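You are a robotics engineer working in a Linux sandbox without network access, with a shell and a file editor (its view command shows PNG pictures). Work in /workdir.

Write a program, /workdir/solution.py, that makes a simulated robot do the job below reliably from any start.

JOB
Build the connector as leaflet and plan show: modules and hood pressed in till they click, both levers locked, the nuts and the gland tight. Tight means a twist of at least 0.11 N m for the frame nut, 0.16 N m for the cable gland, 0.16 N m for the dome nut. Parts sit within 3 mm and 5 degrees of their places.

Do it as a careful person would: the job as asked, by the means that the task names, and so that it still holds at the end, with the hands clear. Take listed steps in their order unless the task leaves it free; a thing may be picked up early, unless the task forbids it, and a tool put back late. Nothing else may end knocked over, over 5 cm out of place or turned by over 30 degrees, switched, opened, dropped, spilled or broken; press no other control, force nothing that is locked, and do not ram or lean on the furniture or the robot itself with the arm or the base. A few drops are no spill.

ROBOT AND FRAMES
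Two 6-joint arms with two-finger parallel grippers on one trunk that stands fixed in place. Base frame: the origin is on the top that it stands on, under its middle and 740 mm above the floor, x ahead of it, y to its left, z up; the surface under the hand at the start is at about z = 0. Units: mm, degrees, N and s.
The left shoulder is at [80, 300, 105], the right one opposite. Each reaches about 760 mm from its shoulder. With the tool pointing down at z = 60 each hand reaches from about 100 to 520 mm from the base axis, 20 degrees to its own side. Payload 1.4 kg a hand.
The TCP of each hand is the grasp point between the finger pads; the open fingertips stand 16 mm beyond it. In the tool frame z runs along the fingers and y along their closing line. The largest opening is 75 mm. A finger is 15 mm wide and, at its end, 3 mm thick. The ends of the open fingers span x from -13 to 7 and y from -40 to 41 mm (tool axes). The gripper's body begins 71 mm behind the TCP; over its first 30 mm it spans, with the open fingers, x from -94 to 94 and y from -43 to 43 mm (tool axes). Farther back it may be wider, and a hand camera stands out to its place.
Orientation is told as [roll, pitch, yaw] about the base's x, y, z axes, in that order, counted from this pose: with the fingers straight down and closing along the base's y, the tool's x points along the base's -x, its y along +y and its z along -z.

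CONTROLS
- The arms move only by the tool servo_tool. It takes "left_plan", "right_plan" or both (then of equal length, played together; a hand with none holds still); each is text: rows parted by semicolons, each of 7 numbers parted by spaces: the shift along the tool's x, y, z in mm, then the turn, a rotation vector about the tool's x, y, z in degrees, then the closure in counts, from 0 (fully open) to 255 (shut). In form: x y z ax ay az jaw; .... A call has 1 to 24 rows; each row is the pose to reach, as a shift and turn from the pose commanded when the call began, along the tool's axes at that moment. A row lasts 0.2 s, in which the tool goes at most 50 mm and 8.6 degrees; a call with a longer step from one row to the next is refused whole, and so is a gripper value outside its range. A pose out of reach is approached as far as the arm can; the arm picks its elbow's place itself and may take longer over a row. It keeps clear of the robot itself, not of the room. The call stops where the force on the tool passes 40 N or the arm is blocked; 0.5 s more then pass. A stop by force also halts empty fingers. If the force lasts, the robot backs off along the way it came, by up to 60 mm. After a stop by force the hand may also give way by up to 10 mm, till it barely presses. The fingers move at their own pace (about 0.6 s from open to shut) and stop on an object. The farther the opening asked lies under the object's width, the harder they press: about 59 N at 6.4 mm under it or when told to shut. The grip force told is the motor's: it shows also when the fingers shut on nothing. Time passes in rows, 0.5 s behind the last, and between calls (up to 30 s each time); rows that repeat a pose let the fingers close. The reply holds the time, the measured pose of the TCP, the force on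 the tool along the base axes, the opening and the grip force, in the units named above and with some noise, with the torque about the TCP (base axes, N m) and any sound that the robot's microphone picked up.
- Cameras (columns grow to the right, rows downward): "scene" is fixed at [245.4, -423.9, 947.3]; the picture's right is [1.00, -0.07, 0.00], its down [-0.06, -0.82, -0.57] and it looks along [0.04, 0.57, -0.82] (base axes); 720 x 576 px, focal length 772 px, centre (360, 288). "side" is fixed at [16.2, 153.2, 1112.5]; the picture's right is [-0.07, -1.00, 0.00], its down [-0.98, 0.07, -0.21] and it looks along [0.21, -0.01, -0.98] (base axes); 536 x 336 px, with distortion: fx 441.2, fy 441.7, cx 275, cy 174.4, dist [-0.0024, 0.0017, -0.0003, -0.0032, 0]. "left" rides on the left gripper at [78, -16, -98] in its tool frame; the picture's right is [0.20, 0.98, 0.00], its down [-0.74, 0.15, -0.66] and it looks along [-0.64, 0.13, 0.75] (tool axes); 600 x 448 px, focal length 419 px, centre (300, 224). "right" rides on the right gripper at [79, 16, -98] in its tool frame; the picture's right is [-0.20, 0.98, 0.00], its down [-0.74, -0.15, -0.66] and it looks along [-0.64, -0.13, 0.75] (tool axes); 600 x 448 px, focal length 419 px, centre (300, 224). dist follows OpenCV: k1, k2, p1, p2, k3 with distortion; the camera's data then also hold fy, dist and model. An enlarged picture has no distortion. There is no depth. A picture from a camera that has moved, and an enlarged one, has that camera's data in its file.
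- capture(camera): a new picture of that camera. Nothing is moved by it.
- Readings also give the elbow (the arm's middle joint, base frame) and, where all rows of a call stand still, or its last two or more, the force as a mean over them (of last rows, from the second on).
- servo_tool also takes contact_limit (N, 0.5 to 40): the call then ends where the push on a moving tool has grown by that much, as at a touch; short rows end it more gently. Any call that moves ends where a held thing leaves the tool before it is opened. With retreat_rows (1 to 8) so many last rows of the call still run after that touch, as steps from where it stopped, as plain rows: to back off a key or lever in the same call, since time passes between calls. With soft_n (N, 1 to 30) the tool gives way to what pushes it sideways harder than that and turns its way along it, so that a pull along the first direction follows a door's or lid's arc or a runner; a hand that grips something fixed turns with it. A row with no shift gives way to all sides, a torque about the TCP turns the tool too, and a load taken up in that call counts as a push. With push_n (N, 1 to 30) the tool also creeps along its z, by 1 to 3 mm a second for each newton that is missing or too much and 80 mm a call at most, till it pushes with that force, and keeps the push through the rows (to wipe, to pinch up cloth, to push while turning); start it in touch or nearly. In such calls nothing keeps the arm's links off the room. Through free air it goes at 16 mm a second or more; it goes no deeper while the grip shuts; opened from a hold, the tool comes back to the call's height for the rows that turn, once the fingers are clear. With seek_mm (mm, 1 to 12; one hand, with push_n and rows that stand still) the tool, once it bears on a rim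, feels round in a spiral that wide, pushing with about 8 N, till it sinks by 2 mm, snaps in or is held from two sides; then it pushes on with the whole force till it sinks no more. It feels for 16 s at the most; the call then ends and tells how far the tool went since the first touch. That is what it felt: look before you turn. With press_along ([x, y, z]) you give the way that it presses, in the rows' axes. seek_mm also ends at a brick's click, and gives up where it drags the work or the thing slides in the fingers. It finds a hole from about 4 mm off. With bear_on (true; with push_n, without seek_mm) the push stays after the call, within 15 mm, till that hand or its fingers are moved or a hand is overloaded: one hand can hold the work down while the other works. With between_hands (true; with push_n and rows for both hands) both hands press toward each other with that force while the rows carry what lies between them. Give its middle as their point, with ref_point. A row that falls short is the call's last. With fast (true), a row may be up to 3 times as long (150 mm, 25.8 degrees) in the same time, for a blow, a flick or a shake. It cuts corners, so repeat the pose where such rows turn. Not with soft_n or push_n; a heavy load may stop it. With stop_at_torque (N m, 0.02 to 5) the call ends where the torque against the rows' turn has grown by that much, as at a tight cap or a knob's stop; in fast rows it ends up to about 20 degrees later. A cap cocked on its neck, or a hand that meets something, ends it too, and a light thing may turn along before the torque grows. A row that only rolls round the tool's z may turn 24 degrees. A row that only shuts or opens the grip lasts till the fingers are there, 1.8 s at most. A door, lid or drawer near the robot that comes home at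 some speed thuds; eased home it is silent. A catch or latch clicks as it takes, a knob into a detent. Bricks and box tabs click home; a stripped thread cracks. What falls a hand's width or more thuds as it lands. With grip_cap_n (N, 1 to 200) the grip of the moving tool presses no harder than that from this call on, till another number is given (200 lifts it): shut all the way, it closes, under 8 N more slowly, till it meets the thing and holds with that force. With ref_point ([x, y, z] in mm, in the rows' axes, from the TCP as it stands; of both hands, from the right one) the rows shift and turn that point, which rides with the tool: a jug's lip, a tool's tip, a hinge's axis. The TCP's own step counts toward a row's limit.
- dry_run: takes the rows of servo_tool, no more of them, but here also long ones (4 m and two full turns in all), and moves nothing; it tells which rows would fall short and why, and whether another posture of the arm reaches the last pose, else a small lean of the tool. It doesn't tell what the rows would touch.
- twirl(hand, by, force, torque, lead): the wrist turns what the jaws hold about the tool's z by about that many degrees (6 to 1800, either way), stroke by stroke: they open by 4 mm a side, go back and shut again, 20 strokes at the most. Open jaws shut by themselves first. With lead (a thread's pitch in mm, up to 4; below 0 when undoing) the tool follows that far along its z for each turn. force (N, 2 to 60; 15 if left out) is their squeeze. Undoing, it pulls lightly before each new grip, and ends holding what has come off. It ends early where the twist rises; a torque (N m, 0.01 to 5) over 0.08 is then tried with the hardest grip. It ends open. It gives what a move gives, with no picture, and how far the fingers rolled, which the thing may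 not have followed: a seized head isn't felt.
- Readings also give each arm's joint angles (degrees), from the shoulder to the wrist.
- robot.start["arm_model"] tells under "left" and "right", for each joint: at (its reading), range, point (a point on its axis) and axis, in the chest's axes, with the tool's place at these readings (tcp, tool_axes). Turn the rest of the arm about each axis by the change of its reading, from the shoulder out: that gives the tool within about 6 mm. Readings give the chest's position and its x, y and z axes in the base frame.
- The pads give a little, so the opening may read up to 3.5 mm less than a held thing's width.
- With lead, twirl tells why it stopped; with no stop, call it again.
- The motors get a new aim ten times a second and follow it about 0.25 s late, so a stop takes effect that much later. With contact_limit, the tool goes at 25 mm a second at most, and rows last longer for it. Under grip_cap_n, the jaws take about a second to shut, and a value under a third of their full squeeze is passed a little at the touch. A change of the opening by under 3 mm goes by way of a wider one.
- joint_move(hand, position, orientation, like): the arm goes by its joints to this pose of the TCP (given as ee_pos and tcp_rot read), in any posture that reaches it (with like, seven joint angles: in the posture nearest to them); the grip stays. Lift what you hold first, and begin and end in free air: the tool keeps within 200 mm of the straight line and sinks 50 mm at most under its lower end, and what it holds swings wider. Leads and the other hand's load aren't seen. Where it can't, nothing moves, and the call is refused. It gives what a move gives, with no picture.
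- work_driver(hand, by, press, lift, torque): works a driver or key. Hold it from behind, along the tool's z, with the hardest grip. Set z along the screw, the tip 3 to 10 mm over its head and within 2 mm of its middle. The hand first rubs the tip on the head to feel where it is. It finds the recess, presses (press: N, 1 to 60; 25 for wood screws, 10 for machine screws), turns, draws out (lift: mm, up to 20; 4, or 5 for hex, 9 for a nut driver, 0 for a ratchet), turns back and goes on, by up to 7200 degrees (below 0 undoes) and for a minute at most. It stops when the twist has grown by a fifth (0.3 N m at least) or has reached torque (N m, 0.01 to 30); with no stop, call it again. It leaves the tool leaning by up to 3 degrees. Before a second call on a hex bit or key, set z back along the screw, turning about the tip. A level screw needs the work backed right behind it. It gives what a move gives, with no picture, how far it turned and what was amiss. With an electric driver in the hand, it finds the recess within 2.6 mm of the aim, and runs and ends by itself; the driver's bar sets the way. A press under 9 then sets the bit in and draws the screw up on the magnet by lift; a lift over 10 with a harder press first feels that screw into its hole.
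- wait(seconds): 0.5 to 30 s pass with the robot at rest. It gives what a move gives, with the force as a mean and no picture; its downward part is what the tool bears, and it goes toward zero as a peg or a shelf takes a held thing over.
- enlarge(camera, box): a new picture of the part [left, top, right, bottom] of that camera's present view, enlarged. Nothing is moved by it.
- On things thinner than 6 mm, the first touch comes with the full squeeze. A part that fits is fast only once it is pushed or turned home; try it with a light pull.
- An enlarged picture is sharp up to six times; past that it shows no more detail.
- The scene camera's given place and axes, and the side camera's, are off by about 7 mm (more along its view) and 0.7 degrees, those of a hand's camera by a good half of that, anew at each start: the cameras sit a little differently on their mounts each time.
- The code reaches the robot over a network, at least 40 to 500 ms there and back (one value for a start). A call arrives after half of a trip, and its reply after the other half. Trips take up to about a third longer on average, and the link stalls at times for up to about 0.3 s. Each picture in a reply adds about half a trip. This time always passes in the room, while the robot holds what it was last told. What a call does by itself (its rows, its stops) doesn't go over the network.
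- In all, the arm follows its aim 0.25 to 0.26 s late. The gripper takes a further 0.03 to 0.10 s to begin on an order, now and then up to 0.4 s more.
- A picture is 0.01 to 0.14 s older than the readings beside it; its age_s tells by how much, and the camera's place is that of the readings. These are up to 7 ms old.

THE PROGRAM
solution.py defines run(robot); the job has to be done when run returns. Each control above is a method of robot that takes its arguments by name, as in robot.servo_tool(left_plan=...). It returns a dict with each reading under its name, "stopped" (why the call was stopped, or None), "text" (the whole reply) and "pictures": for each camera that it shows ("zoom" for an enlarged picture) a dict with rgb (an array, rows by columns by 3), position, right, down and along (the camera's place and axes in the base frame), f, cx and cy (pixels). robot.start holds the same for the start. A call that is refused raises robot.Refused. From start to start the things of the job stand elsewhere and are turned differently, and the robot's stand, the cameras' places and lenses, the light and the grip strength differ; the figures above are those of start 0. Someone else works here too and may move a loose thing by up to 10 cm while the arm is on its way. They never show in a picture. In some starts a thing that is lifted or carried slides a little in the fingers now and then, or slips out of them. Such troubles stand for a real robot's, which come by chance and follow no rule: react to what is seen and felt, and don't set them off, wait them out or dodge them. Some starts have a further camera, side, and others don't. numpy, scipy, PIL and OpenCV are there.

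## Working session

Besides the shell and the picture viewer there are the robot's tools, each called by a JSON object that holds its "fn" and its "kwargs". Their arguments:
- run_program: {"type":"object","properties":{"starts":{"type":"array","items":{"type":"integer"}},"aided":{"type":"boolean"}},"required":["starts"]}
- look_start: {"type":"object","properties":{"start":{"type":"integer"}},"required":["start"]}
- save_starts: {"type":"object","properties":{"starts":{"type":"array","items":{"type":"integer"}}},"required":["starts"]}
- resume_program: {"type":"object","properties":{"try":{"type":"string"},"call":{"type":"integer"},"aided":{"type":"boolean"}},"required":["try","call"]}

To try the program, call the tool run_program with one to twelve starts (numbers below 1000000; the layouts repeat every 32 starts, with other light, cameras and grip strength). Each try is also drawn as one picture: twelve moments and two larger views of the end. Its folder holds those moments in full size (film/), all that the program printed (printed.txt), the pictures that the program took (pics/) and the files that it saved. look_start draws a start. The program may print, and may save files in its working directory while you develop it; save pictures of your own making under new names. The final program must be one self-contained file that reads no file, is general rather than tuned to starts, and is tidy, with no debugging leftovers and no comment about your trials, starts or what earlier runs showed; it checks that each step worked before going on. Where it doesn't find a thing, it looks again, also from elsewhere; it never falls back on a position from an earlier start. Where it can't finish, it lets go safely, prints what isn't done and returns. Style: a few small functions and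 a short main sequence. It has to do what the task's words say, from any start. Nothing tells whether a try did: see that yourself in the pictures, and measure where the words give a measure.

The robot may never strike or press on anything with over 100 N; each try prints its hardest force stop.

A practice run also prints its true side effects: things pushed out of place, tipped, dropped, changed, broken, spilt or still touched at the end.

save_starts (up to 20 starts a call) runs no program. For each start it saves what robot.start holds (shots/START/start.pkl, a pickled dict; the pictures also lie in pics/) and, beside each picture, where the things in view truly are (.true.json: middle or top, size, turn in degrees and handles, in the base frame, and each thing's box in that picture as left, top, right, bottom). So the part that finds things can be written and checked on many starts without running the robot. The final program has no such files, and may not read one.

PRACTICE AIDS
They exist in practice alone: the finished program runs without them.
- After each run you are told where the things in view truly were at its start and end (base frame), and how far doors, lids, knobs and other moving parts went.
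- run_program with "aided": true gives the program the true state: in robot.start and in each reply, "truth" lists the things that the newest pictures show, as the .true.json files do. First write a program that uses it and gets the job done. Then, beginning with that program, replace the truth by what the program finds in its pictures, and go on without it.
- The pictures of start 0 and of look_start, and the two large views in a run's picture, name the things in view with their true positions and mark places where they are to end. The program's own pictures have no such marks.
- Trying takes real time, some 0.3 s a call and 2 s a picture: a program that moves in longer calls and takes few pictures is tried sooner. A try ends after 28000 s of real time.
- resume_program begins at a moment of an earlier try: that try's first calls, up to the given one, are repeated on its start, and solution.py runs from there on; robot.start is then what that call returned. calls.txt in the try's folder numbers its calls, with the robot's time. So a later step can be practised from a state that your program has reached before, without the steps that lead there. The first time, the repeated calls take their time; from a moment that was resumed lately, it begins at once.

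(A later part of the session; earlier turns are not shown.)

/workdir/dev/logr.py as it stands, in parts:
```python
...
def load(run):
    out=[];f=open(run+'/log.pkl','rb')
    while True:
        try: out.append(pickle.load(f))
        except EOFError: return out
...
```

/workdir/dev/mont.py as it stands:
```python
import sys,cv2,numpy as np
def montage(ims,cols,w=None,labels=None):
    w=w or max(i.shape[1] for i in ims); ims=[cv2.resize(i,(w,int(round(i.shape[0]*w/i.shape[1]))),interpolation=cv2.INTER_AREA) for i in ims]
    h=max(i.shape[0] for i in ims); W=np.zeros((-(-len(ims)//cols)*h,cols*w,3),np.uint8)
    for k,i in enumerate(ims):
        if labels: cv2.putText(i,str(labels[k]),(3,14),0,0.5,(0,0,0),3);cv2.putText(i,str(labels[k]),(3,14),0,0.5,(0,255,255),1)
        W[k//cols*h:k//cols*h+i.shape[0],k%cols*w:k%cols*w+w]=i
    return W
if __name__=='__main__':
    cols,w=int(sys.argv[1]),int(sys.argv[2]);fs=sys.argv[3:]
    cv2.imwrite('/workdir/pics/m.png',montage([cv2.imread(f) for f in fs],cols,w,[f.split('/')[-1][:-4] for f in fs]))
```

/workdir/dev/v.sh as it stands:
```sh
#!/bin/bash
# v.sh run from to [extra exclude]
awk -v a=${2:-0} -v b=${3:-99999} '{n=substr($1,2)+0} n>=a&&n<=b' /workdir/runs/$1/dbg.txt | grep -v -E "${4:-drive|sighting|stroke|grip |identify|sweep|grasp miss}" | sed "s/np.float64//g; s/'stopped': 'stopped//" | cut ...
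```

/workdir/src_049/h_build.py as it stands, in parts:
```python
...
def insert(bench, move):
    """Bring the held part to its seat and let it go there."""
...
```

```bash
cd /workdir && ls runs/049_start126 | head -20; ls runs/049_start126/film; dev/v.sh 049_start126 440 630 "sighting|stroke|grip |sweep|end |work|lower|permits|identify" | cut -c1-170 | head -150
```

```text
calls.txt
ck_00.pkl
ck_01.pkl
ck_02.pkl
ck_03.pkl
ck_04.pkl
ck_05.pkl
ck_06.pkl
ck_07.pkl
ck_08.pkl
dbg.txt
film
film.png
log.pkl
pics
printed.txt
s0025_cal.jpg
s0027_cal.jpg
s0029_cal.jpg
s0031_cal.jpg
00_0s.png
01_111s.png
02_314s.png
03_765s.png
04_1167s.png
05_1787s.png
06_2450s.png
07_3183s.png
08_3923s.png
09_4826s.png
10_5934s.png
11_7250s.png
#440 drive 3 {} [277.1 -366.6 141.4] [-1.50 -0.10 -2.50] 32.50 {}
#441 drive 1 {} [276.1 -367.2 143.3] [-0.30 -0.40 -2.20] 32.50 {}
#442 drive 1 {} [276.1 -366.7 143.8] [0.40 -0.60 -0.20] 45.60 {}
#443 seated frame nut 0.88 [0.25 0.46 0.06 0.01 0.12 -0.08] 0.62
#443 CHECKPOINT 05 clock 849.80 cpu 70.05
#445 move power module False power module right (30.6, 40.6) 44.76 45.00 [125.8 80.8 0.00]
#446 drive 1 {} [276.1 -366.6 143.9] [0.00 0.60 -0.60] 66.60 {}
#447 drive 14 {} [350.1 -765.1 66.4] [0.90 -2.00 1.30] 66.60 {}
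#448 part power module 1.02 [9.22 -10.9 3.03 0.85 -0.46 0.58]
#450 move power module False power module right (30.6, 40.6) 35.31 36.00 [420.2 -583.9 0.00]
#451 drive 1 {} [349.7 -765.2 66.3] [-0.50 -0.70 0.60] 66.60 {}
#452 drive 6 {} [352.1 -753.7 66.8] [3.50 -7.80 1.40] 66.60 {}
#453 part power module 0.99 [-0.33 -0.35 0.53 0.06 -0.27 -1.27]
#454 drive 1 {} [351.5 -753.1 66.2] [1.40 -2.20 -1.00] 40.20 {}
#455 drive 1 {} [356.5 -754.7 71.2] [-0.90 1.40 -0.50] 40.20 {}
#456 drive 1 {} [357.1 -756.3 71.3] [-0.70 -0.40 1.20] 40.20 {}
#457 drive 1 {} [357.6 -754.1 68.4] [2.90 -7.20 1.20] 40.20 {}
#458 drive 2 {} [366.9 -757.2 48.9] [0.00 -0.30 1.10] 40.20 {}
#459 drive 1 {} [368.2 -759.3 52.6] [1.50 -3.80 1.70] 40.20 {}
#460 drive 2 {} [374.6 -763.1 33.1] [-2.10 3.70 -0.80] 40.20 {}
#461 drive 1 {} [378.2 -764.9 35.6] [-2.10 2.90 -0.90] 40.20 {}
#462 drive 1 {} [378.1 -763.5 34.0] [-4.10 6.20 -1.70] 40.20 {}
#463 drive 1 {} [378.1 -763.4 34.6] [-5.00 9.30 -1.10] 40.20 {}
#463 grasp miss [-0.41 0.50 0.49 0.03 0.14 -0.19] [-5.00 9.30 -1.10]
#464 drive 1 {} [378.0 -763.8 35.0] [1.00 -1.00 0.40] 30.10 {}
#464 gripped 30.10 30.60 [-0.69 0.08 0.18 0.12 -0.06 -0.19] [1.00 -1.00 0.40]
#465 drive 3 {} [376.7 -762.3 79.9] [-3.60 6.70 -1.70] 30.10 {}
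#466 drive 6 {} [404.8 -588.1 68.7] [3.70 -2.90 0.20] 30.10 {}
#467 load power module 0.79 [-0.11 0.00 -0.70 0.16 0.90 0.47] 30.10
#468 drive 2 {} [401.7 -587.7 41.9] [0.60 -1.60 0.90] 30.10 {}
#469 drive 1 {} [401.4 -586.1 35.1] [-0.90 -0.30 0.30] 30.10 {}
#470 drive 1 {} [401.3 -587.5 35.7] [4.60 -3.50 0.40] 30.10 {}
#471 drive 2 {} [403.7 -585.8 30.6] [0.30 0.70 1.10] 30.10 {}
#472 drive 1 {} [403.6 -585.9 29.8] [-0.30 -0.20 -0.20] 41.20 {}
#473 drive 3 {} [386.9 -566.9 62.6] [4.30 -3.00 -1.90] 41.20 {}
#475 move power module True power module right (30.6, 40.6) 9.00 9.00 [291.4 -345.9 71.0]
#476 drive 1 {} [386.7 -567.1 62.3] [1.40 -0.50 0.00] 66.20 {}
#477 drive 8 {} [400.1 -583.9 79.8] [7.70 -6.20 1.60] 66.20 {}
#478 part power module 1.09 [-1.29 0.06 3.89 -0.05 0.72 0.86]
#479 drive 1 {} [399.7 -583.0 78.1] [0.70 -0.90 -0.50] 40.20 {}
#480 drive 2 {} [402.3 -586.8 58.8] [7.60 -4.60 1.80] 40.20 {}
#481 drive 1 {} [401.7 -585.8 55.3] [1.20 -0.40 0.90] 40.20 {}
#482 drive 1 {} [405.6 -589.1 38.8] [-5.80 3.80 0.50] 40.20 {}
#483 drive 1 {} [403.3 -589.1 36.5] [-4.00 3.40 0.00] 40.20 {}
#484 drive 1 {} [404.6 -587.9 36.5] [-5.20 3.70 -0.50] 40.20 {}
#485 drive 1 {} [404.2 -589.4 34.6] [2.10 -1.80 0.30] 40.20 {}
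#486 drive 1 {} [403.9 -588.7 35.9] [1.60 -1.30 -0.10] 40.20 {}
#486 grasp miss [0.60 -0.17 1.20 -0.10 -0.03 -0.07] [1.60 -1.30 -0.10]
#487 drive 1 {} [404.1 -588.3 37.1] [-0.90 0.70 0.20] 30.10 {}
#487 gripped 30.10 30.60 [0.56 0.25 -0.00 0.00 0.06 -0.07] [-0.90 0.70 0.20]
#488 drive 3 {} [406.3 -588.1 82.5] [-9.50 6.90 -3.20] 30.10 {}
#489 drive 9 {} [285.2 -345.8 151.1] [3.20 -1.50 1.90] 30.10 {}
#490 load power module 0.95 [0.11 0.11 -2.32 -0.14 -0.36 -0.03] 30.10
#491 drive 1 {} [281.2 -342.9 134.2] [0.60 -1.40 1.70] 30.10 {}
#492 drive 1 {} [281.4 -343.9 134.4] [-0.70 1.10 -0.90] 30.10 {}
#493 drive 1 {} [281.8 -345.0 135.0] [-1.10 0.30 -0.80] 30.10 {}
#494 load power module 0.98 [0.82 -0.10 -0.94 -0.34 -3.09 0.21] 30.10
#495 drive 1 {} [283.0 -345.5 134.4] [0.40 -1.00 0.50] 30.10 {}
#496 drive 1 {} [283.2 -344.0 134.6] [1.30 -0.10 -0.30] 30.10 {}
#497 drive 1 {} [282.4 -344.1 134.6] [-0.60 0.90 0.20] 30.10 {}
#498 drive 1 {} [281.2 -344.1 134.6] [-1.90 1.20 -0.90] 30.10 {}
#499 drive 1 {} [282.3 -344.1 134.2] [-1.10 0.80 0.00] 30.10 {}
#500 drive 1 {} [281.7 -344.2 127.7] [0.30 -0.20 1.20] 30.10 {}
#501 drive 1 {} [282.9 -344.7 122.5] [3.50 0.60 2.20] 30.10 {}
#502 drive 1 {} [282.2 -344.8 114.4] [2.50 0.50 0.90] 30.10 {}
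#503 drive 1 {} [281.8 -344.0 110.4] [2.50 -1.70 2.30] 30.10 {}
#504 drive 1 {} [282.0 -344.6 105.4] [-0.20 -0.60 1.40] 30.10 {}
#505 drive 1 {} [282.0 -344.6 105.4] [0.90 0.30 1.00] 40.70 {}
#506 drive 3 {} [282.6 -335.1 148.0] [-1.60 -1.10 -2.30] 40.70 {}
#507 seated power module 0.93 [0.63 -0.20 11.4 -0.44 0.24 -0.47] 0.96
#508 drive 3 {} [270.7 -345.8 164.6] [0.40 1.70 0.00] 40.70 {}
#509 drive 1 {} [270.4 -345.4 164.6] [0.50 0.40 0.10] 50.00 {}
#510 seated power module 0.91 [1.01 0.48 11.7 0.20 0.97 -0.01] 0.99
#511 drive 1 {} [269.9 -345.3 164.5] [-0.30 -0.20 0.20] 14.20 {}
#512 drive 2 {} [284.8 -346.0 128.0] [1.10 -0.80 0.70] 14.20 {}
#513 drive 1 {} [283.8 -346.1 128.1] [-0.40 0.50 -0.90] 14.20 {}
#514 drive 8 {} [282.7 -351.0 110.6] [2.30 -1.20 17.3] 14.30 {'heard': 'snap'}
#514 pressed [-4.72 -1.01 0.95 0.73 -1.06 0.20] [2.30 -1.20 17.3] snap
#515 drive 3 {} [283.7 -345.9 126.4] [-1.60 -0.60 -2.10] 14.20 {}
#516 drive 3 {} [270.7 -345.5 166.2] [-0.70 -0.60 0.10] 14.20 {}
#516 CHECKPOINT 06 clock 931.90 cpu 77.47
#520 move air module True air module right (30.6, 40.6) 0.52 0.00 [290.8 -328.9 71.0]
#521 drive 1 {} [270.2 -345.6 166.1] [0.80 0.80 -0.70] 66.50 {}
#522 drive 11 {} [414.2 -385.6 84.1] [-2.20 0.30 -1.40] 66.50 {}
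#523 part air module 1.00 [1.34 0.37 1.67 0.36 0.11 0.29]
#524 drive 1 {} [414.2 -385.9 84.1] [-2.60 -0.10 -0.80] 40.30 {}
#525 drive 1 {} [414.2 -385.8 78.8] [3.60 -1.20 3.00] 40.30 {}
#526 drive 1 {} [413.0 -386.5 62.2] [-0.20 -0.40 1.30] 40.30 {}
#527 drive 1 {} [413.3 -385.7 59.7] [-4.50 0.60 -1.10] 40.30 {}
#528 drive 1 {} [413.4 -386.2 40.8] [-0.90 -0.90 1.00] 40.30 {}
#529 drive 1 {} [414.1 -385.8 39.5] [0.10 -0.50 2.00] 40.30 {}
#530 drive 1 {} [413.1 -385.6 39.2] [1.30 -0.50 0.40] 40.30 {}
#531 drive 1 {} [413.1 -385.9 39.2] [0.10 0.80 0.70] 40.30 {}
#531 grasp miss [0.02 -0.05 0.77 0.08 0.08 -0.21] [0.10 0.80 0.70]
#532 drive 1 {} [413.1 -386.0 39.3] [-0.10 0.00 0.80] 29.90 {}
#532 gripped 29.90 30.60 [-0.03 -0.15 0.67 0.07 0.08 -0.11] [-0.10 0.00 0.80]
#533 drive 3 {} [412.3 -384.5 80.8] [0.10 -0.30 -1.90] 29.90 {}
#534 drive 13 {} [283.0 -329.9 159.2] [1.20 -1.60 2.80] 29.90 {}
#535 load air module 1.01 [-0.70 -0.32 -0.57 -0.65 -0.15 0.19] 29.90
#536 drive 2 {} [283.1 -329.4 138.7] [0.50 -0.90 2.00] 29.90 {}
#537 load air module 1.00 [-0.37 0.12 -0.57 0.03 -0.12 -0.18] 29.90
#538 drive 1 {} [282.4 -327.8 136.2] [1.00 -0.60 -0.10] 29.90 {}
#539 drive 1 {} [283.2 -327.6 138.0] [-0.50 -0.40 -1.00] 29.90 {}
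#540 drive 1 {} [283.2 -327.8 137.9] [-0.20 -0.40 -0.80] 29.90 {}
#541 drive 1 {} [282.9 -327.7 138.4] [3.50 -1.40 1.30] 29.90 {}
#542 drive 1 {} [281.8 -328.0 132.9] [0.20 -0.20 0.00] 29.90 {}
#543 drive 1 {} [282.8 -327.3 125.9] [1.60 -1.10 -0.10] 29.90 {}
#544 drive 1 {} [283.1 -328.4 121.4] [1.60 0.60 1.30] 29.90 {}
#545 drive 1 {} [282.5 -328.3 114.1] [0.00 -0.40 -0.30] 29.90 {}
#546 drive 1 {} [283.1 -327.8 109.4] [2.70 -1.90 3.70] 29.90 {}
#547 drive 1 {} [282.6 -328.5 109.1] [-0.10 -0.40 2.90] 41.20 {}
#548 drive 3 {} [282.1 -327.2 150.9] [-2.60 0.30 -1.70] 41.20 {}
#549 seated air module 0.98 [-0.24 0.07 11.1 0.00 0.31 0.08] 1.03
#550 drive 3 {} [270.4 -329.5 164.3] [0.90 1.10 2.00] 41.20 {}
#551 drive 1 {} [270.4 -329.9 164.6] [0.20 0.50 0.90] 49.90 {}
#552 seated air module 0.94 [0.15 0.55 12.0 0.32 0.39 -0.08] 0.84
#553 drive 1 {} [270.4 -329.3 164.8] [-0.40 -0.70 -0.10] 14.10 {}
#554 drive 3 {} [282.0 -329.4 128.7] [-1.40 0.20 0.20] 14.10 {}
#555 drive 1 {} [283.7 -330.0 127.7] [-1.10 1.10 -1.30] 14.10 {}
#556 drive 8 {} [283.5 -332.0 110.1] [0.80 -1.80 17.6] 14.10 {'heard': 'snap'}
#556 pressed [-2.19 0.40 1.14 0.51 -0.87 0.22] [0.80 -1.80 17.6] snap
#557 drive 3 {} [285.0 -331.2 126.4] [0.60 0.30 -1.50] 14.10 {}
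#558 drive 3 {} [271.1 -329.9 165.2] [0.00 0.70 0.60] 14.10 {}
#558 CHECKPOINT 07 clock 980.10 cpu 82.36
#560 move signal module True signal module right (30.6, 40.6) 0.20 0.00 [290.2 -312.0 71.0]
#561 drive 1 {} [270.3 -330.0 165.4] [0.40 1.00 0.00] 66.60 {}
#562 drive 9 {} [149.6 -469.4 87.1] [-0.40 0.90 -1.10] 66.60 {}
#563 part signal module 1.03 [2.51 2.68 -1.45 -0.36 0.27 0.32]
#564 drive 1 {} [148.9 -469.6 86.2] [0.50 0.70 -0.50] 40.40 {}
#565 drive 1 {} [147.6 -467.4 80.2] [1.20 -1.40 -0.10] 40.40 {}
#566 drive 2 {} [146.2 -468.7 61.2] [0.40 -0.30 1.70] 40.40 {}
#567 drive 1 {} [146.5 -466.1 58.4] [-0.50 0.00 0.60] 40.40 {}
#568 drive 1 {} [147.0 -468.9 40.2] [0.00 -0.80 1.50] 40.40 {}
#569 drive 1 {} [146.3 -467.3 38.6] [-0.30 -0.50 -0.90] 40.40 {}
#570 drive 1 {} [147.8 -467.1 39.1] [-1.10 -1.40 0.30] 40.40 {}
#571 drive 1 {} [148.2 -467.1 40.6] [-0.70 3.50 -1.90] 40.40 {}
#571 grasp miss [1.14 0.56 -0.77 -0.01 -0.13 -0.34] [-0.70 3.50 -1.90]
#572 drive 1 {} [147.2 -467.1 40.5] [0.00 -0.70 0.70] 29.80 {}
#572 gripped 29.80 30.60 [0.40 -0.17 -0.65 0.10 -0.13 -0.14] [0.00 -0.70 0.70]
#573 drive 3 {} [147.6 -466.8 84.4] [-0.50 0.20 -1.50] 29.80 {}
#574 drive 11 {} [281.9 -312.9 159.4] [-1.40 -1.10 0.10] 29.80 {}
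#575 load signal module 0.74 [0.96 0.01 0.37 -0.04 -0.47 0.15] 29.80
#576 drive 1 {} [282.8 -312.2 137.7] [0.40 -1.30 0.40] 29.80 {}
#577 drive 1 {} [283.2 -310.9 139.1] [-0.90 -0.10 -2.10] 29.80 {}
#578 load signal module 0.74 [-0.49 0.19 -0.92 0.12 -0.34 -0.03] 29.80
#579 drive 1 {} [283.7 -311.6 139.5] [1.10 -0.30 1.70] 29.80 {}
#580 drive 1 {} [283.5 -311.4 138.4] [1.10 -1.20 1.00] 29.80 {}
#581 drive 1 {} [283.0 -310.5 138.0] [-1.30 -0.70 -1.10] 29.80 {}
#582 drive 1 {} [282.8 -311.4 138.1] [1.00 0.20 1.00] 29.80 {}
#583 drive 1 {} [281.8 -311.4 132.6] [0.00 -0.20 0.80] 29.80 {}
```

```bash
cd /workdir && dev/v.sh 049_start126 598 640 "sighting|stroke|grip |sweep|end |work|lower|permits|identify" | cut -c1-170 | head -60
```

```text
#598 drive 8 {} [281.8 -315.4 110.2] [1.30 -0.40 16.4] 14.00 {'heard': 'snap'}
#598 pressed [-2.35 -0.90 1.13 0.53 -1.14 -0.06] [1.30 -0.40 16.4] snap
#599 drive 3 {} [284.0 -313.0 127.8] [1.50 -0.50 0.50] 14.00 {}
#600 drive 3 {} [268.9 -312.9 164.6] [-0.50 0.40 -0.20] 14.00 {}
#600 CHECKPOINT 08 clock 1029.00 cpu 87.60
#602 move signal module False signal module right (30.6, 40.6) 44.84 45.00 [319.5 117.9 0.00]
#603 drive 1 {} [268.9 -312.6 164.6] [-0.20 -0.20 -0.30] 65.90 {}
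#604 drive 15 {} [435.2 -715.3 66.1] [2.70 -4.30 1.90] 65.90 {}
#605 part signal module 0.93 [-2.54 8.41 1.25 -0.49 0.08 -0.10]
#607 move signal module False signal module right (30.6, 40.6) 44.77 45.00 [259.6 115.7 0.00]
#608 drive 1 {} [435.0 -715.5 65.9] [-0.60 1.20 -0.90] 65.90 {}
#609 drive 3 {} [429.8 -706.0 59.3] [5.50 -8.40 1.30] 65.90 {}
#610 part signal module 0.91 [0.92 -0.00 0.87 0.08 -0.26 0.11]
#611 drive 1 {} [429.9 -705.7 61.3] [1.70 -2.10 0.00] 41.30 {}
#612 drive 1 {} [435.3 -707.3 66.5] [-6.70 9.00 -1.70] 41.30 {}
#613 drive 1 {} [436.3 -706.4 62.0] [3.80 -8.50 0.40] 41.30 {}
#614 drive 1 {} [450.1 -704.4 48.9] [4.80 -8.90 1.80] 41.30 {}
#615 drive 1 {} [448.7 -705.7 48.1] [0.40 0.90 -0.10] 41.30 {}
#616 drive 2 {} [461.9 -705.5 30.0] [-3.00 3.30 -0.10] 41.30 {}
#617 drive 1 {} [463.8 -705.2 30.3] [-6.10 8.20 -1.60] 41.30 {}
#618 drive 1 {} [464.1 -706.3 35.6] [3.80 -5.90 0.30] 41.30 {}
#619 drive 1 {} [463.3 -704.3 31.0] [5.20 -10.1 0.40] 41.30 {}
#620 drive 1 {} [463.0 -705.3 33.8] [-3.50 5.90 -1.50] 41.30 {}
#620 grasp miss [-0.40 -0.02 -0.61 -0.04 0.08 -0.05] [-3.50 5.90 -1.50]
#621 drive 1 {} [463.3 -704.9 34.1] [0.20 -0.10 0.20] 29.80 {}
#621 gripped 29.80 30.60 [-0.85 0.36 -0.60 -0.04 0.08 -0.05] [0.20 -0.10 0.20]
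#622 drive 3 {} [463.7 -704.9 80.5] [-7.20 10.6 -3.70] 29.80 {}
#623 drive 24 {} [368.6 29.4 306.7] [1.40 1.50 3.30] 29.80 {}
#624 drive 9 {} [267.7 97.9 69.1] [0.40 -1.00 -0.20] 0.00 { in row 9 (right hand): the held thing left the tool; the commanded pose is now the measured one', 'h
#625 TROUBLE the right arm was stopped on its way
#626 drive 17 {} [411.2 -301.3 501.5] [-0.40 0.40 -2.80] 0.00 {}
#627 drive 12 {} [214.7 117.9 197.4] [2.00 -1.40 1.70] 0.00 {}
#630 drive 6 {} [206.3 129.4 196.0] [-0.50 -0.80 0.60] 0.00 {}
#633 drive 7 {} [219.8 172.6 211.0] [-1.80 -2.90 -2.40] 0.00 {}
#635 drive 6 {} [200.3 98.6 231.2] [-1.90 2.80 -4.90] 0.00 {}
#637 drive 16 {} [410.5 297.2 498.4] [0.70 -0.50 1.90] 0.00 {}
#638 drive 17 {} [133.4 -105.5 211.0] [0.30 -0.10 0.70] 0.00 {}
#640 drive 17 {} [408.6 -297.9 502.1] [0.20 0.20 2.60] 0.00 {}
```

View /workdir/runs/049_start126/film/00_0s.png

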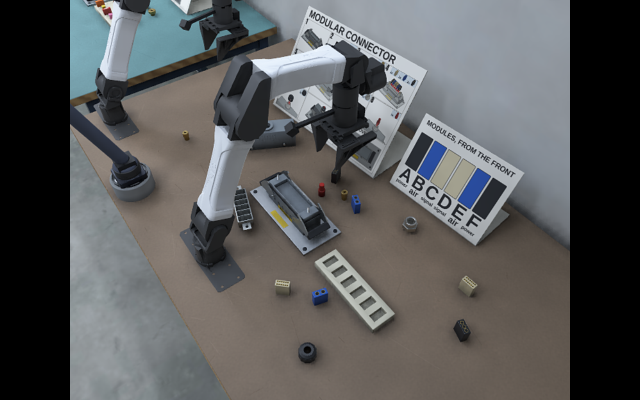

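```bash
cd /workdir && dev/v.sh 049_start159 625 730 "sighting|stroke|grip |sweep|end |work|lower|permits" | cut -c1-150 | grep -v "^#6[5-9]" | head -90
```

```text
#625 drive 9 {} [279.3 67.9 114.5] [-1.10 1.90 15.8] 14.20 {'heard': 'snap'}
#625 pressed [0.36 -1.76 2.42 0.71 0.11 0.10] [-1.10 1.90 15.8] snap
#626 drive 6 {} [280.7 68.5 131.0] [-0.60 -0.50 -0.90] 14.10 {}
#627 drive 3 {} [275.0 75.6 175.3] [-2.90 1.40 -3.70] 14.10 {}
#627 CHECKPOINT 09 clock 1112.30 cpu 92.93
#631 move air module False air module left (30.6, 40.6) 0.21 0.00 [261.2 530.6 7.05]
#632 drive 1 {} [274.2 75.1 176.6] [-0.20 0.60 -1.20] 66.00 {}
#633 drive 17 {} [174.4 -28.8 75.3] [2.40 -2.90 1.10] 66.00 {}
#634 part air module 0.94 [-0.53 1.90 0.40 0.03 -1.12 -0.49]
#635 drive 1 {} [174.3 -27.8 74.2] [0.80 -0.90 0.60] 40.80 {}
#636 drive 1 {} [172.6 -29.8 69.0] [1.70 -2.10 0.50] 40.80 {}
#637 drive 2 {} [175.6 -30.7 49.5] [-0.40 -2.00 1.60] 40.80 {}
#638 drive 1 {} [174.6 -29.4 47.1] [0.40 0.10 1.10] 40.80 {}
#639 drive 1 {} [172.7 -29.6 35.1] [0.90 -2.30 6.60] 41.20 {}
#640 drive 1 {} [174.0 -29.1 34.6] [-0.70 -1.60 10.1] 41.20 {}
#641 drive 1 {} [173.4 -29.1 34.5] [-2.50 2.90 9.10] 41.20 {}
#642 drive 1 {} [173.7 -29.0 34.4] [-2.50 1.20 10.3] 41.10 {}
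#643 drive 1 {} [173.6 -28.5 34.3] [-2.50 1.50 11.0] 41.10 {}
#644 drive 1 {} [173.6 -28.5 34.3] [-2.00 1.60 11.2] 40.90 {}
#645 drive 1 {} [173.6 -28.3 34.3] [-2.00 0.80 10.1] 41.10 {}
#645 grasp miss [-0.27 1.92 -5.72 0.11 -0.38 0.12] [-2.00 0.80 10.1]
#645 gripped 41.10 30.60 [-0.27 1.92 -5.72 0.11 -0.38 0.12] [-2.00 0.80 10.1]
#646 drive 1 {} [173.5 -28.3 34.3] [-1.80 0.80 10.6] 41.10 {}
#647 drive 3 {} [170.3 -22.5 59.9] [-1.70 1.10 -1.30] 41.10 {}
#647 TROUBLE the air module was missed
#648 drive 3 {} [163.4 -17.4 151.7] [-0.30 -1.70 -1.10] 41.10 {}
#700 drive 9 {} [109.3 -165.5 88.8] [0.50 -2.30 3.00] 66.00 {}
#701 part air module 1.01 [1.62 0.33 1.43 -0.04 -0.94 -0.39]
#702 drive 1 {} [109.0 -165.0 87.3] [0.20 -1.00 1.10] 41.30 {}
#703 drive 1 {} [109.4 -165.8 81.4] [-0.50 -2.50 0.10] 41.30 {}
#704 drive 1 {} [109.3 -166.0 84.9] [0.40 -6.00 1.30] 41.30 {}
#705 drive 2 {} [108.6 -173.3 69.0] [0.30 0.50 0.40] 41.30 {}
#706 drive 1 {} [109.6 -172.4 65.6] [1.00 -6.80 1.00] 41.30 {}
#707 drive 2 {} [107.7 -175.6 56.2] [1.00 -5.70 1.90] 41.30 {'left hand out of reach, approached as far as the arm can': "row 2 (row 2: the arm would 
#709 drive 1 {} [108.0 -175.7 55.9] [-0.20 0.40 0.80] 41.30 {'left hand out of reach, approached as far as the arm can': "row 1 (row 1: the arm would 
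#711 drive 1 {} [108.6 -175.5 56.3] [0.20 1.30 -0.90] 41.30 {'left hand out of reach, approached as far as the arm can': "row 1 (row 1: the arm would 
#713 drive 1 {} [108.2 -176.2 55.8] [-0.70 5.80 0.20] 41.30 {'left hand out of reach, approached as far as the arm can': "row 1 (row 1: the arm would 
#715 drive 1 {} [108.9 -175.7 55.8] [-0.80 1.50 -0.30] 41.30 {'left hand out of reach, approached as far as the arm can': "row 1 (row 1: the arm would
#717 drive 1 {} [108.6 -175.8 55.6] [-0.80 7.50 -0.60] 41.30 {'left hand out of reach, approached as far as the arm can': "row 1 (row 1: the arm would
#719 drive 1 {} [109.9 -175.8 55.9] [-0.80 0.90 0.40] 41.30 {'left hand out of reach, approached as far as the arm can': "row 1 (row 1: the arm would 
#720 grasp miss [0.37 1.83 -11.2 -0.04 0.08 -0.17] [1.30 -4.70 0.50]
#720 gripped 41.30 30.60 [0.37 1.83 -11.2 -0.04 0.08 -0.17] [1.30 -4.70 0.50]
#721 drive 1 {} [109.8 -175.7 56.4] [0.00 -0.60 0.00] 41.30 {}
#722 drive 3 {} [110.6 -160.1 95.8] [-0.30 -1.00 -1.20] 41.30 {}
#722 TROUBLE the air module was missed
#723 drive 20 {} [411.5 300.7 499.8] [-1.20 -1.20 -1.70] 41.30 {}
#724 drive 17 {} [100.7 -160.8 144.7] [1.00 -0.60 0.60] 41.20 {}
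#726 identify ['air module'] [125.9 -163.9 19.3] -> 0.86 air module 1.00 [125.0 -164.9 0.43]
#727 drive 17 {} [407.0 -296.2 500.1] [-1.40 0.30 -3.00] 41.20 {}
#730 move air module False air module left (30.6, 40.6) 36.73 36.00 [323.5 520.9 0.00]
```

```bash
cd /workdir && dev/v.sh 049_start99 915 990 "sighting|stroke|grip |sweep|end |permits" | cut -c1-170 | head -130
```

```text
#915 drive 3 {} [203.6 161.9 51.9] [0.90 0.40 -1.10] 50.90 {}
#916 drive 2 {} [202.9 161.7 45.4] [-1.60 2.80 0.10] 50.90 {}
#917 drive 1 {} [203.0 161.5 45.1] [-0.70 -0.40 0.90] 61.70 {}
#918 drive 3 {} [200.7 162.5 87.4] [0.80 0.10 -1.90] 61.70 {}
#919 drive 15 {} [409.7 299.9 498.2] [0.30 -0.30 1.00] 61.70 {}
#921 move hood True hood right (50.2, 60.2) 27.00 27.00 [292.8 -204.9 59.5]
#922 drive 1 {} [408.7 -301.2 500.0] [0.70 0.90 1.30] 74.80 {}
#923 drive 20 {} [229.1 133.5 81.5] [-4.20 -7.90 -2.40] 74.80 {}
#924 part hood 0.58 [0.27 -2.05 3.50 0.98 -0.40 0.05]
#925 drive 1 {} [229.0 134.0 81.2] [-0.60 -1.20 0.50] 60.00 {}
#926 drive 2 {} [225.5 141.1 63.4] [0.00 -0.90 0.90] 60.00 {}
#927 drive 1 {} [222.7 141.6 63.5] [1.10 -0.50 1.50] 60.00 {}
#928 drive 2 {} [214.5 146.3 45.1] [1.20 0.70 1.20] 60.00 {}
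#929 drive 1 {} [214.9 145.8 43.9] [-1.00 -1.80 1.40] 60.00 {}
#930 drive 1 {} [216.9 146.9 43.2] [-5.60 -9.00 -2.60] 60.00 {}
#931 drive 1 {} [216.7 147.8 44.5] [-1.40 -2.60 -0.60] 60.00 {}
#931 grasp miss [-0.48 -0.71 0.28 -0.22 0.30 -0.01] [-1.40 -2.60 -0.60]
#932 drive 1 {} [217.1 147.5 44.7] [1.30 3.00 0.80] 50.80 {}
#932 gripped 50.80 50.20 [-0.17 -0.82 -0.18 -0.05 0.23 -0.28] [1.30 3.00 0.80]
#933 drive 3 {} [217.1 144.7 80.0] [-6.40 -10.6 -7.10] 50.80 {}
#934 drive 13 {} [279.2 -218.8 160.9] [0.00 -1.40 -0.10] 50.80 {}
#935 drive 1 {} [279.6 -215.4 158.7] [-1.10 -0.60 -3.40] 50.80 {}
#936 drive 6 {} [349.1 -214.1 160.3] [-3.50 -0.10 -4.90] 50.80 {}
#937 load hood 0.35 [-0.27 -0.04 0.49 -0.26 0.25 -0.28] 50.80
#937 work 0.65 [0.84 -0.37 -1.33 -0.01 0.01 -0.24]
#938 drive 9 {} [211.7 -214.6 160.6] [0.30 0.00 -1.60] 50.80 {}
#939 load hood 0.37 [-0.05 -0.01 -0.18 0.15 -0.07 -0.02] 50.80
#939 work 0.62 [-0.37 -0.60 -0.48 0.00 0.00 -0.00]
#940 drive 6 {} [278.8 -218.2 151.0] [-1.30 0.20 -3.50] 50.80 {}
#941 drive 1 {} [280.2 -216.3 151.5] [-1.30 0.00 -3.00] 50.80 {}
#942 drive 1 {} [282.0 -215.7 140.3] [0.30 -0.90 -0.70] 50.80 {}
#943 drive 1 {} [279.9 -216.0 138.5] [4.80 -0.60 -0.50] 50.80 {}
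#944 drive 1 {} [280.0 -216.9 138.4] [-1.50 0.00 -5.20] 50.80 {}
#945 drive 1 {} [279.4 -215.9 140.4] [-3.50 0.70 -6.00] 50.80 {}
#946 drive 1 {} [279.2 -215.3 139.3] [-2.30 -2.00 -4.40] 50.80 {}
#947 drive 1 {} [280.2 -216.4 134.0] [-0.40 0.40 -2.70] 50.80 {}
#947 lower 34.00 35.84 [0.38 -0.04 35.8 0.18 -0.12 0.14] [-0.40 0.40 -2.70]
#948 drive 2 {} [280.2 -215.9 126.2] [0.60 0.40 -1.40] 50.80 {}
#948 lower 27.00 28.02 [0.39 0.41 28.0 0.02 0.08 -0.28] [0.60 0.40 -1.40]
#949 drive 2 {} [279.3 -216.5 116.7] [1.80 0.00 0.50] 50.80 {}
#949 lower 20.00 18.51 [-0.29 -0.27 18.5 -0.20 0.01 -0.03] [1.80 0.00 0.50]
#950 drive 1 {} [279.3 -215.9 115.9] [3.90 -0.80 5.60] 50.80 {}
#950 lower 13.00 17.91 [0.13 0.47 17.9 -0.02 -0.54 -0.49] [3.90 -0.80 5.60]
#952 drive 3 {'push_n': 6, 'seek_mm': 4, 'press_along': [0.445, 0.009, 0.896]} [279.0 -216.0 110.7] [-4.10 -1.00 7.00] 50.80 {'the right tool went since the fir
#953 seek 13.68 [-0.65 4.00 13.7 3.52 -0.62 -1.00] [1.10 -0.90 0.20]
#954 drive 1 {} [278.3 -215.0 111.1] [1.60 -0.10 7.60] 50.80 {}
#954 lower 6.00 13.65 [-0.20 3.50 13.7 3.56 -1.24 -1.03] [1.60 -0.10 7.60]
#956 drive 3 {'push_n': 6, 'seek_mm': 4, 'press_along': [0.507, 0.024, 0.862]} [277.4 -209.5 106.7] [-4.80 -7.10 8.70] 50.80 {'the right tool went since the fir
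#957 seek 9.68 [-0.54 7.93 9.68 2.48 -1.38 -2.31] [0.20 -0.40 -0.90]
#958 drive 2 {} [277.9 -209.9 106.6] [2.00 -3.60 9.10] 50.80 {}
#958 lower -1.00 9.32 [-0.37 8.30 9.32 2.58 -1.48 -2.26] [2.00 -3.60 9.10]
#960 drive 3 {'push_n': 6, 'seek_mm': 4, 'press_along': [0.491, 0.028, 0.871]} [277.6 -210.8 106.0] [-0.70 0.60 7.90] 50.80 {'the right tool went since the firs
#961 seek 9.58 [0.20 9.15 9.58 4.10 -2.75 -1.22] [-2.00 -0.10 0.80]
#962 drive 3 {} [278.1 -216.9 152.6] [-4.90 -1.60 -7.50] 50.80 {}
#963 drive 1 {} [280.8 -216.8 160.9] [-3.00 -0.80 -6.50] 50.80 {}
#964 drive 6 {} [346.2 -216.9 160.1] [-3.30 0.90 -5.60] 50.80 {}
#965 load hood 0.44 [0.03 -8.08 3.27 -11.7 0.02 0.36] 50.80
#965 work 0.64 [0.94 -0.67 -1.14 -0.00 0.00 -0.19]
#966 drive 9 {} [212.8 -215.0 163.7] [2.60 0.20 -1.40] 50.80 {}
#967 load hood 0.46 [0.05 0.24 0.09 0.32 0.00 -0.04] 50.80
#967 work 0 [0.00 0.00 0.00 0.00 0.00 -0.00]
#967 TROUBLE the work cannot be made out
#968 drive 12 {} [218.5 145.8 87.8] [3.90 6.10 -1.30] 50.80 {}
#969 drive 8 {'contact_limit': 12} [217.7 142.3 79.6] [0.40 -0.20 -2.20] 50.80 { in row 1 (right hand): the force on the tool changed by as much as was asked; t
#971 drive 1 {} [218.2 139.5 71.9] [0.90 0.70 -0.30] 61.70 {}
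#972 drive 3 {} [231.8 129.4 116.8] [4.40 9.30 3.20] 61.70 {}
#973 drive 20 {} [410.1 -298.4 501.6] [2.00 1.80 5.90] 61.70 {}
#975 move hood False hood left (50.2, 60.2) 4.45 9.00 [166.7 183.2 0.00]
#976 drive 1 {} [409.8 299.8 498.8] [-0.20 0.20 -0.20] 74.80 {}
#977 drive 14 {} [200.0 157.1 122.0] [1.50 0.50 0.30] 74.80 {}
#978 part hood 0.17 [-0.13 4.17 -8.90 0.07 0.39 -0.25]
#978 TROUBLE the hood is not where it was
#979 drive 14 {} [410.0 301.1 497.2] [-1.40 -0.20 -2.80] 74.80 {}
#980 drive 17 {} [185.1 81.7 235.3] [0.60 0.00 1.10] 61.70 {}
#982 identify ['hood'] [215.3 156.8 65.6] -> 0.71 hood 1.00 [221.5 162.1 3.30]
#984 move hood True hood right (50.2, 60.2) 27.70 27.00 [292.8 -204.9 59.5]
#985 drive 1 {} [184.5 81.2 234.5] [-0.80 -1.00 -1.60] 74.90 {}
#986 drive 8 {} [240.3 133.1 84.5] [-3.00 -2.70 -0.40] 74.90 {}
#987 part hood 0.58 [-0.12 -4.35 -1.33 -1.03 -0.06 0.02]
#988 drive 1 {} [240.7 133.5 84.3] [-2.00 -1.10 -0.60] 60.90 {}
#989 drive 1 {} [242.1 133.3 80.3] [-4.30 -4.80 -1.10] 60.90 {}
#990 drive 2 {} [236.9 139.9 61.5] [1.50 0.50 0.00] 60.90 {}
```

```bash
cd /workdir && ls runs/049_start159/s06[3-9]* runs/049_start159/s070*; python3 dev/mont.py 3 500 runs/049_start159/s0634_part.jpg $(ls runs/049_start159/s06[5-9]*jpg | head -4) runs/049_start159/s0701_part.jpg; dev/v.sh 049_start159 648 700 "drive|sighting|stroke|grip |sweep|end |work|lower|permits" | cut -c1-150; grep "^#707" runs/049_start159/dbg.txt
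```

```text
runs/049_start159/s0634_part.jpg
runs/049_start159/s0650_identify.jpg
runs/049_start159/s0657_part.jpg
runs/049_start159/s0669_load.jpg
runs/049_start159/s0680_part.jpg
runs/049_start159/s0690_load.jpg
runs/049_start159/s0701_part.jpg
#650 identify ['air module'] [188.4 -9.73 7.93] -> 0.88 air module 0.00 [208.8 -6.53 6.97]
#654 move air module False air module left (35.8, 45.8) 0.52 0.00 [146.0 527.0 7.05]
#657 part air module 1.09 [-0.35 -0.48 1.31 0.33 0.33 -0.08]
#665 grasp miss [-0.14 0.28 0.90 0.17 0.17 -0.12] [-1.00 2.30 0.00]
#666 gripped 34.90 35.80 [-0.50 -0.03 0.74 0.07 0.07 -0.02] [0.20 -1.20 1.30]
#669 load air module 1.12 [1.59 -0.18 -0.11 -0.23 0.18 0.24] 34.90
#677 move air module False air module left (30.6, 40.6) 36.00 54.00 [125.6 -162.5 0.00]
#680 part air module 0.93 [-2.61 0.41 -1.01 0.50 -0.67 0.53]
#685 grasp miss [0.18 0.54 -0.08 0.23 -0.11 -0.18] [-0.10 -1.60 0.90]
#686 gripped 30.10 30.60 [0.57 -0.34 0.19 0.06 0.29 -0.07] [-0.20 0.10 0.60]
#690 load air module 1.12 [-0.65 0.10 0.83 0.18 -1.55 0.39] 30.10
#698 move air module True air module left (30.6, 40.6) 18.00 18.00 [281.3 73.4 71.0]
#707 drive 2 {} [107.7 -175.6 56.2] [1.00 -5.70 1.90] 41.30 {'left hand out of reach, approached as far as the arm can': "row 2 (row 2: the arm would meet the robot's body; short by 10.0 mm and 0.0 degrees)"}
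```

View /workdir/pics/m.png

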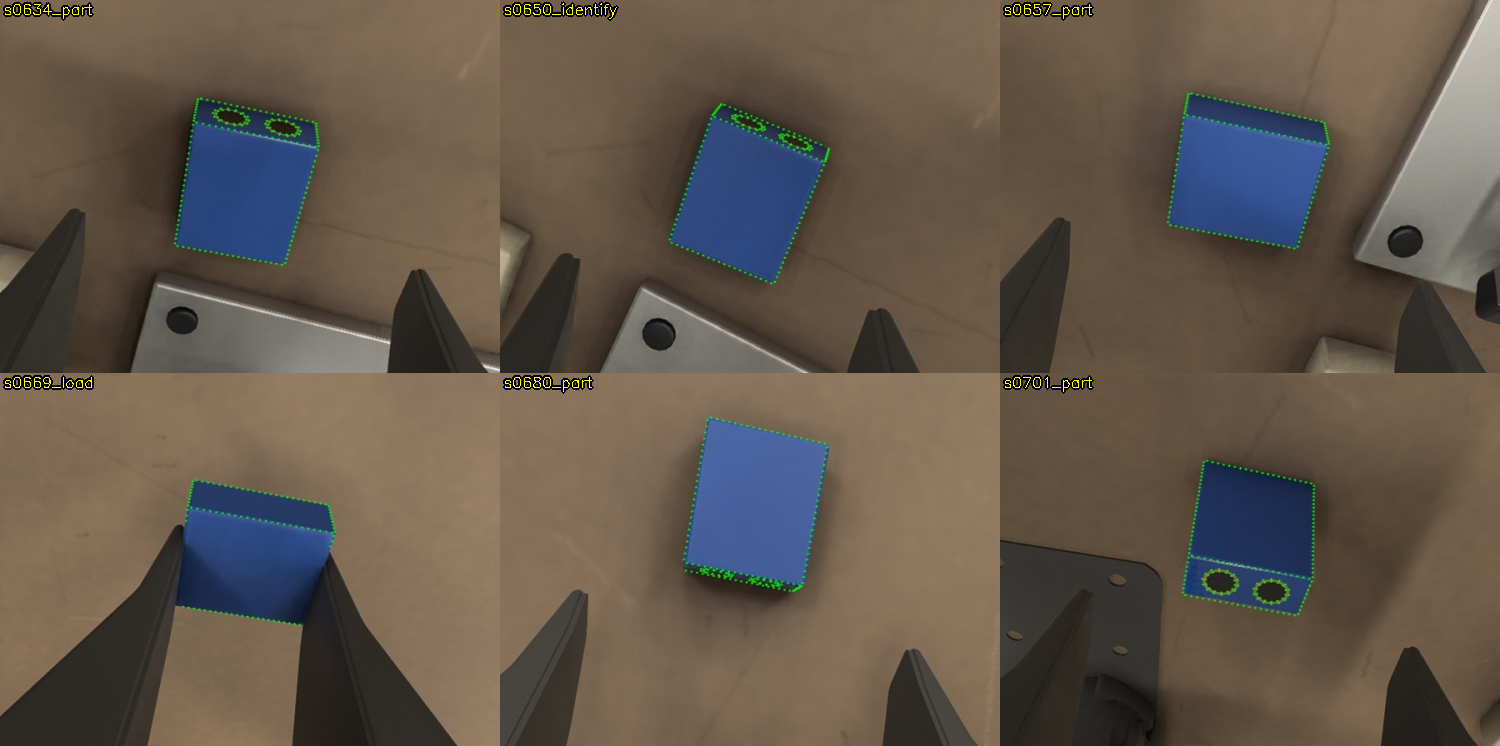

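```bash
cd /workdir && cat > /tmp/h.py <<'E'
import sys;sys.path.insert(0,'/workdir/dev')
import logr,numpy as np
L=logr.load('/workdir/runs/'+sys.argv[1])
for n,name,kw,r,tag in L:
    if int(sys.argv[2])<=n<=int(sys.argv[3]) and r and r.get('truth'):
        t={x['name']:x for x in r['truth']}
        print(n,name,[(k,np.round(v['centre'],1).tolist(),round(v['yaw'],1),round(v.get('tilt',0),1)) for k,v in t.items() if any(w in k for w in sys.argv[4:])])
E
python3 /tmp/h.py 049_start99 930 968 hood base; python3 dev/mont.py 3 520 runs/049_start99/s0937_load.jpg runs/049_start99/s0937_work.jpg runs/049_start99/s0939_load.jpg runs/049_start99/s0939_work.jpg runs/049_start99/s0965_load.jpg runs/049_start99/s0967_load.jpg
```

```text
930 servo_tool [('connector hood', [210.0, 162.0, 33.0], -46.0, 0)]
931 servo_tool [('connector hood', [210.0, 162.0, 33.0], -46.0, 0)]
932 servo_tool [('connector hood', [211.0, 162.0, 33.0], -46.0, 0)]
933 servo_tool [('connector hood', [210.0, 160.0, 67.0], -46.0, 2)]
934 servo_tool [('connector hood', [281.0, -213.0, 153.0], -91.0, 2)]
935 servo_tool [('connector hood', [282.0, -209.0, 151.0], -90.0, 0)]
936 servo_tool [('connector hood', [351.0, -207.0, 152.0], -90.0, 1)]
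937 capture [('connector hood', [351.0, -207.0, 152.0], -90.0, 1)]
938 servo_tool [('connector hood', [214.0, -207.0, 153.0], -90.0, 0)]
939 capture [('connector hood', [214.0, -207.0, 153.0], -90.0, 0)]
940 servo_tool [('connector hood', [281.0, -211.0, 143.0], -90.0, 1)]
941 servo_tool [('connector hood', [283.0, -210.0, 144.0], -90.0, 1)]
942 servo_tool [('connector hood', [284.0, -209.0, 133.0], -90.0, 1)]
943 servo_tool [('connector hood', [282.0, -210.0, 131.0], -90.0, 1)]
944 servo_tool [('connector hood', [282.0, -210.0, 131.0], -90.0, 1)]
945 servo_tool [('connector hood', [282.0, -209.0, 132.0], -90.0, 0)]
946 servo_tool [('connector hood', [282.0, -209.0, 132.0], -90.0, 0)]
947 servo_tool [('connector hood', [282.0, -209.0, 126.0], -90.0, 0)]
948 servo_tool [('connector hood', [282.0, -209.0, 118.0], -90.0, 0)]
949 servo_tool [('connector hood', [281.0, -210.0, 109.0], -90.0, 1)]
950 servo_tool [('connector hood', [282.0, -210.0, 109.0], -91.0, 2)]
951 joint_move [('connector hood', [281.0, -211.0, 108.0], -91.0, 2)]
952 servo_tool [('connector hood', [281.0, -209.0, 105.0], -91.0, 5)]
953 joint_move [('connector hood', [281.0, -209.0, 105.0], -91.0, 5)]
954 servo_tool [('connector hood', [280.0, -209.0, 105.0], -91.0, 5)]
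955 joint_move [('connector hood', [280.0, -209.0, 105.0], -91.0, 5)]
956 servo_tool [('connector hood', [280.0, -205.0, 101.0], -92.0, 8)]
957 joint_move [('connector hood', [280.0, -205.0, 101.0], -92.0, 8)]
958 servo_tool [('connector hood', [280.0, -205.0, 101.0], -92.0, 8)]
959 joint_move [('connector hood', [280.0, -205.0, 101.0], -92.0, 8)]
960 servo_tool [('connector hood', [280.0, -205.0, 102.0], -92.0, 8)]
961 joint_move [('connector hood', [280.0, -205.0, 102.0], -92.0, 8)]
962 servo_tool [('connector hood', [280.0, -212.0, 147.0], -90.0, 12)]
963 servo_tool [('connector hood', [283.0, -212.0, 155.0], -90.0, 12)]
964 servo_tool [('connector hood', [348.0, -212.0, 154.0], -89.0, 12)]
965 capture [('connector hood', [348.0, -212.0, 154.0], -89.0, 12)]
966 servo_tool [('connector hood', [215.0, -209.0, 158.0], -90.0, 12)]
967 capture [('connector hood', [215.0, -209.0, 159.0], -90.0, 12)]
968 servo_tool [('connector hood', [213.0, 160.0, 77.0], -46.0, 12)]
```

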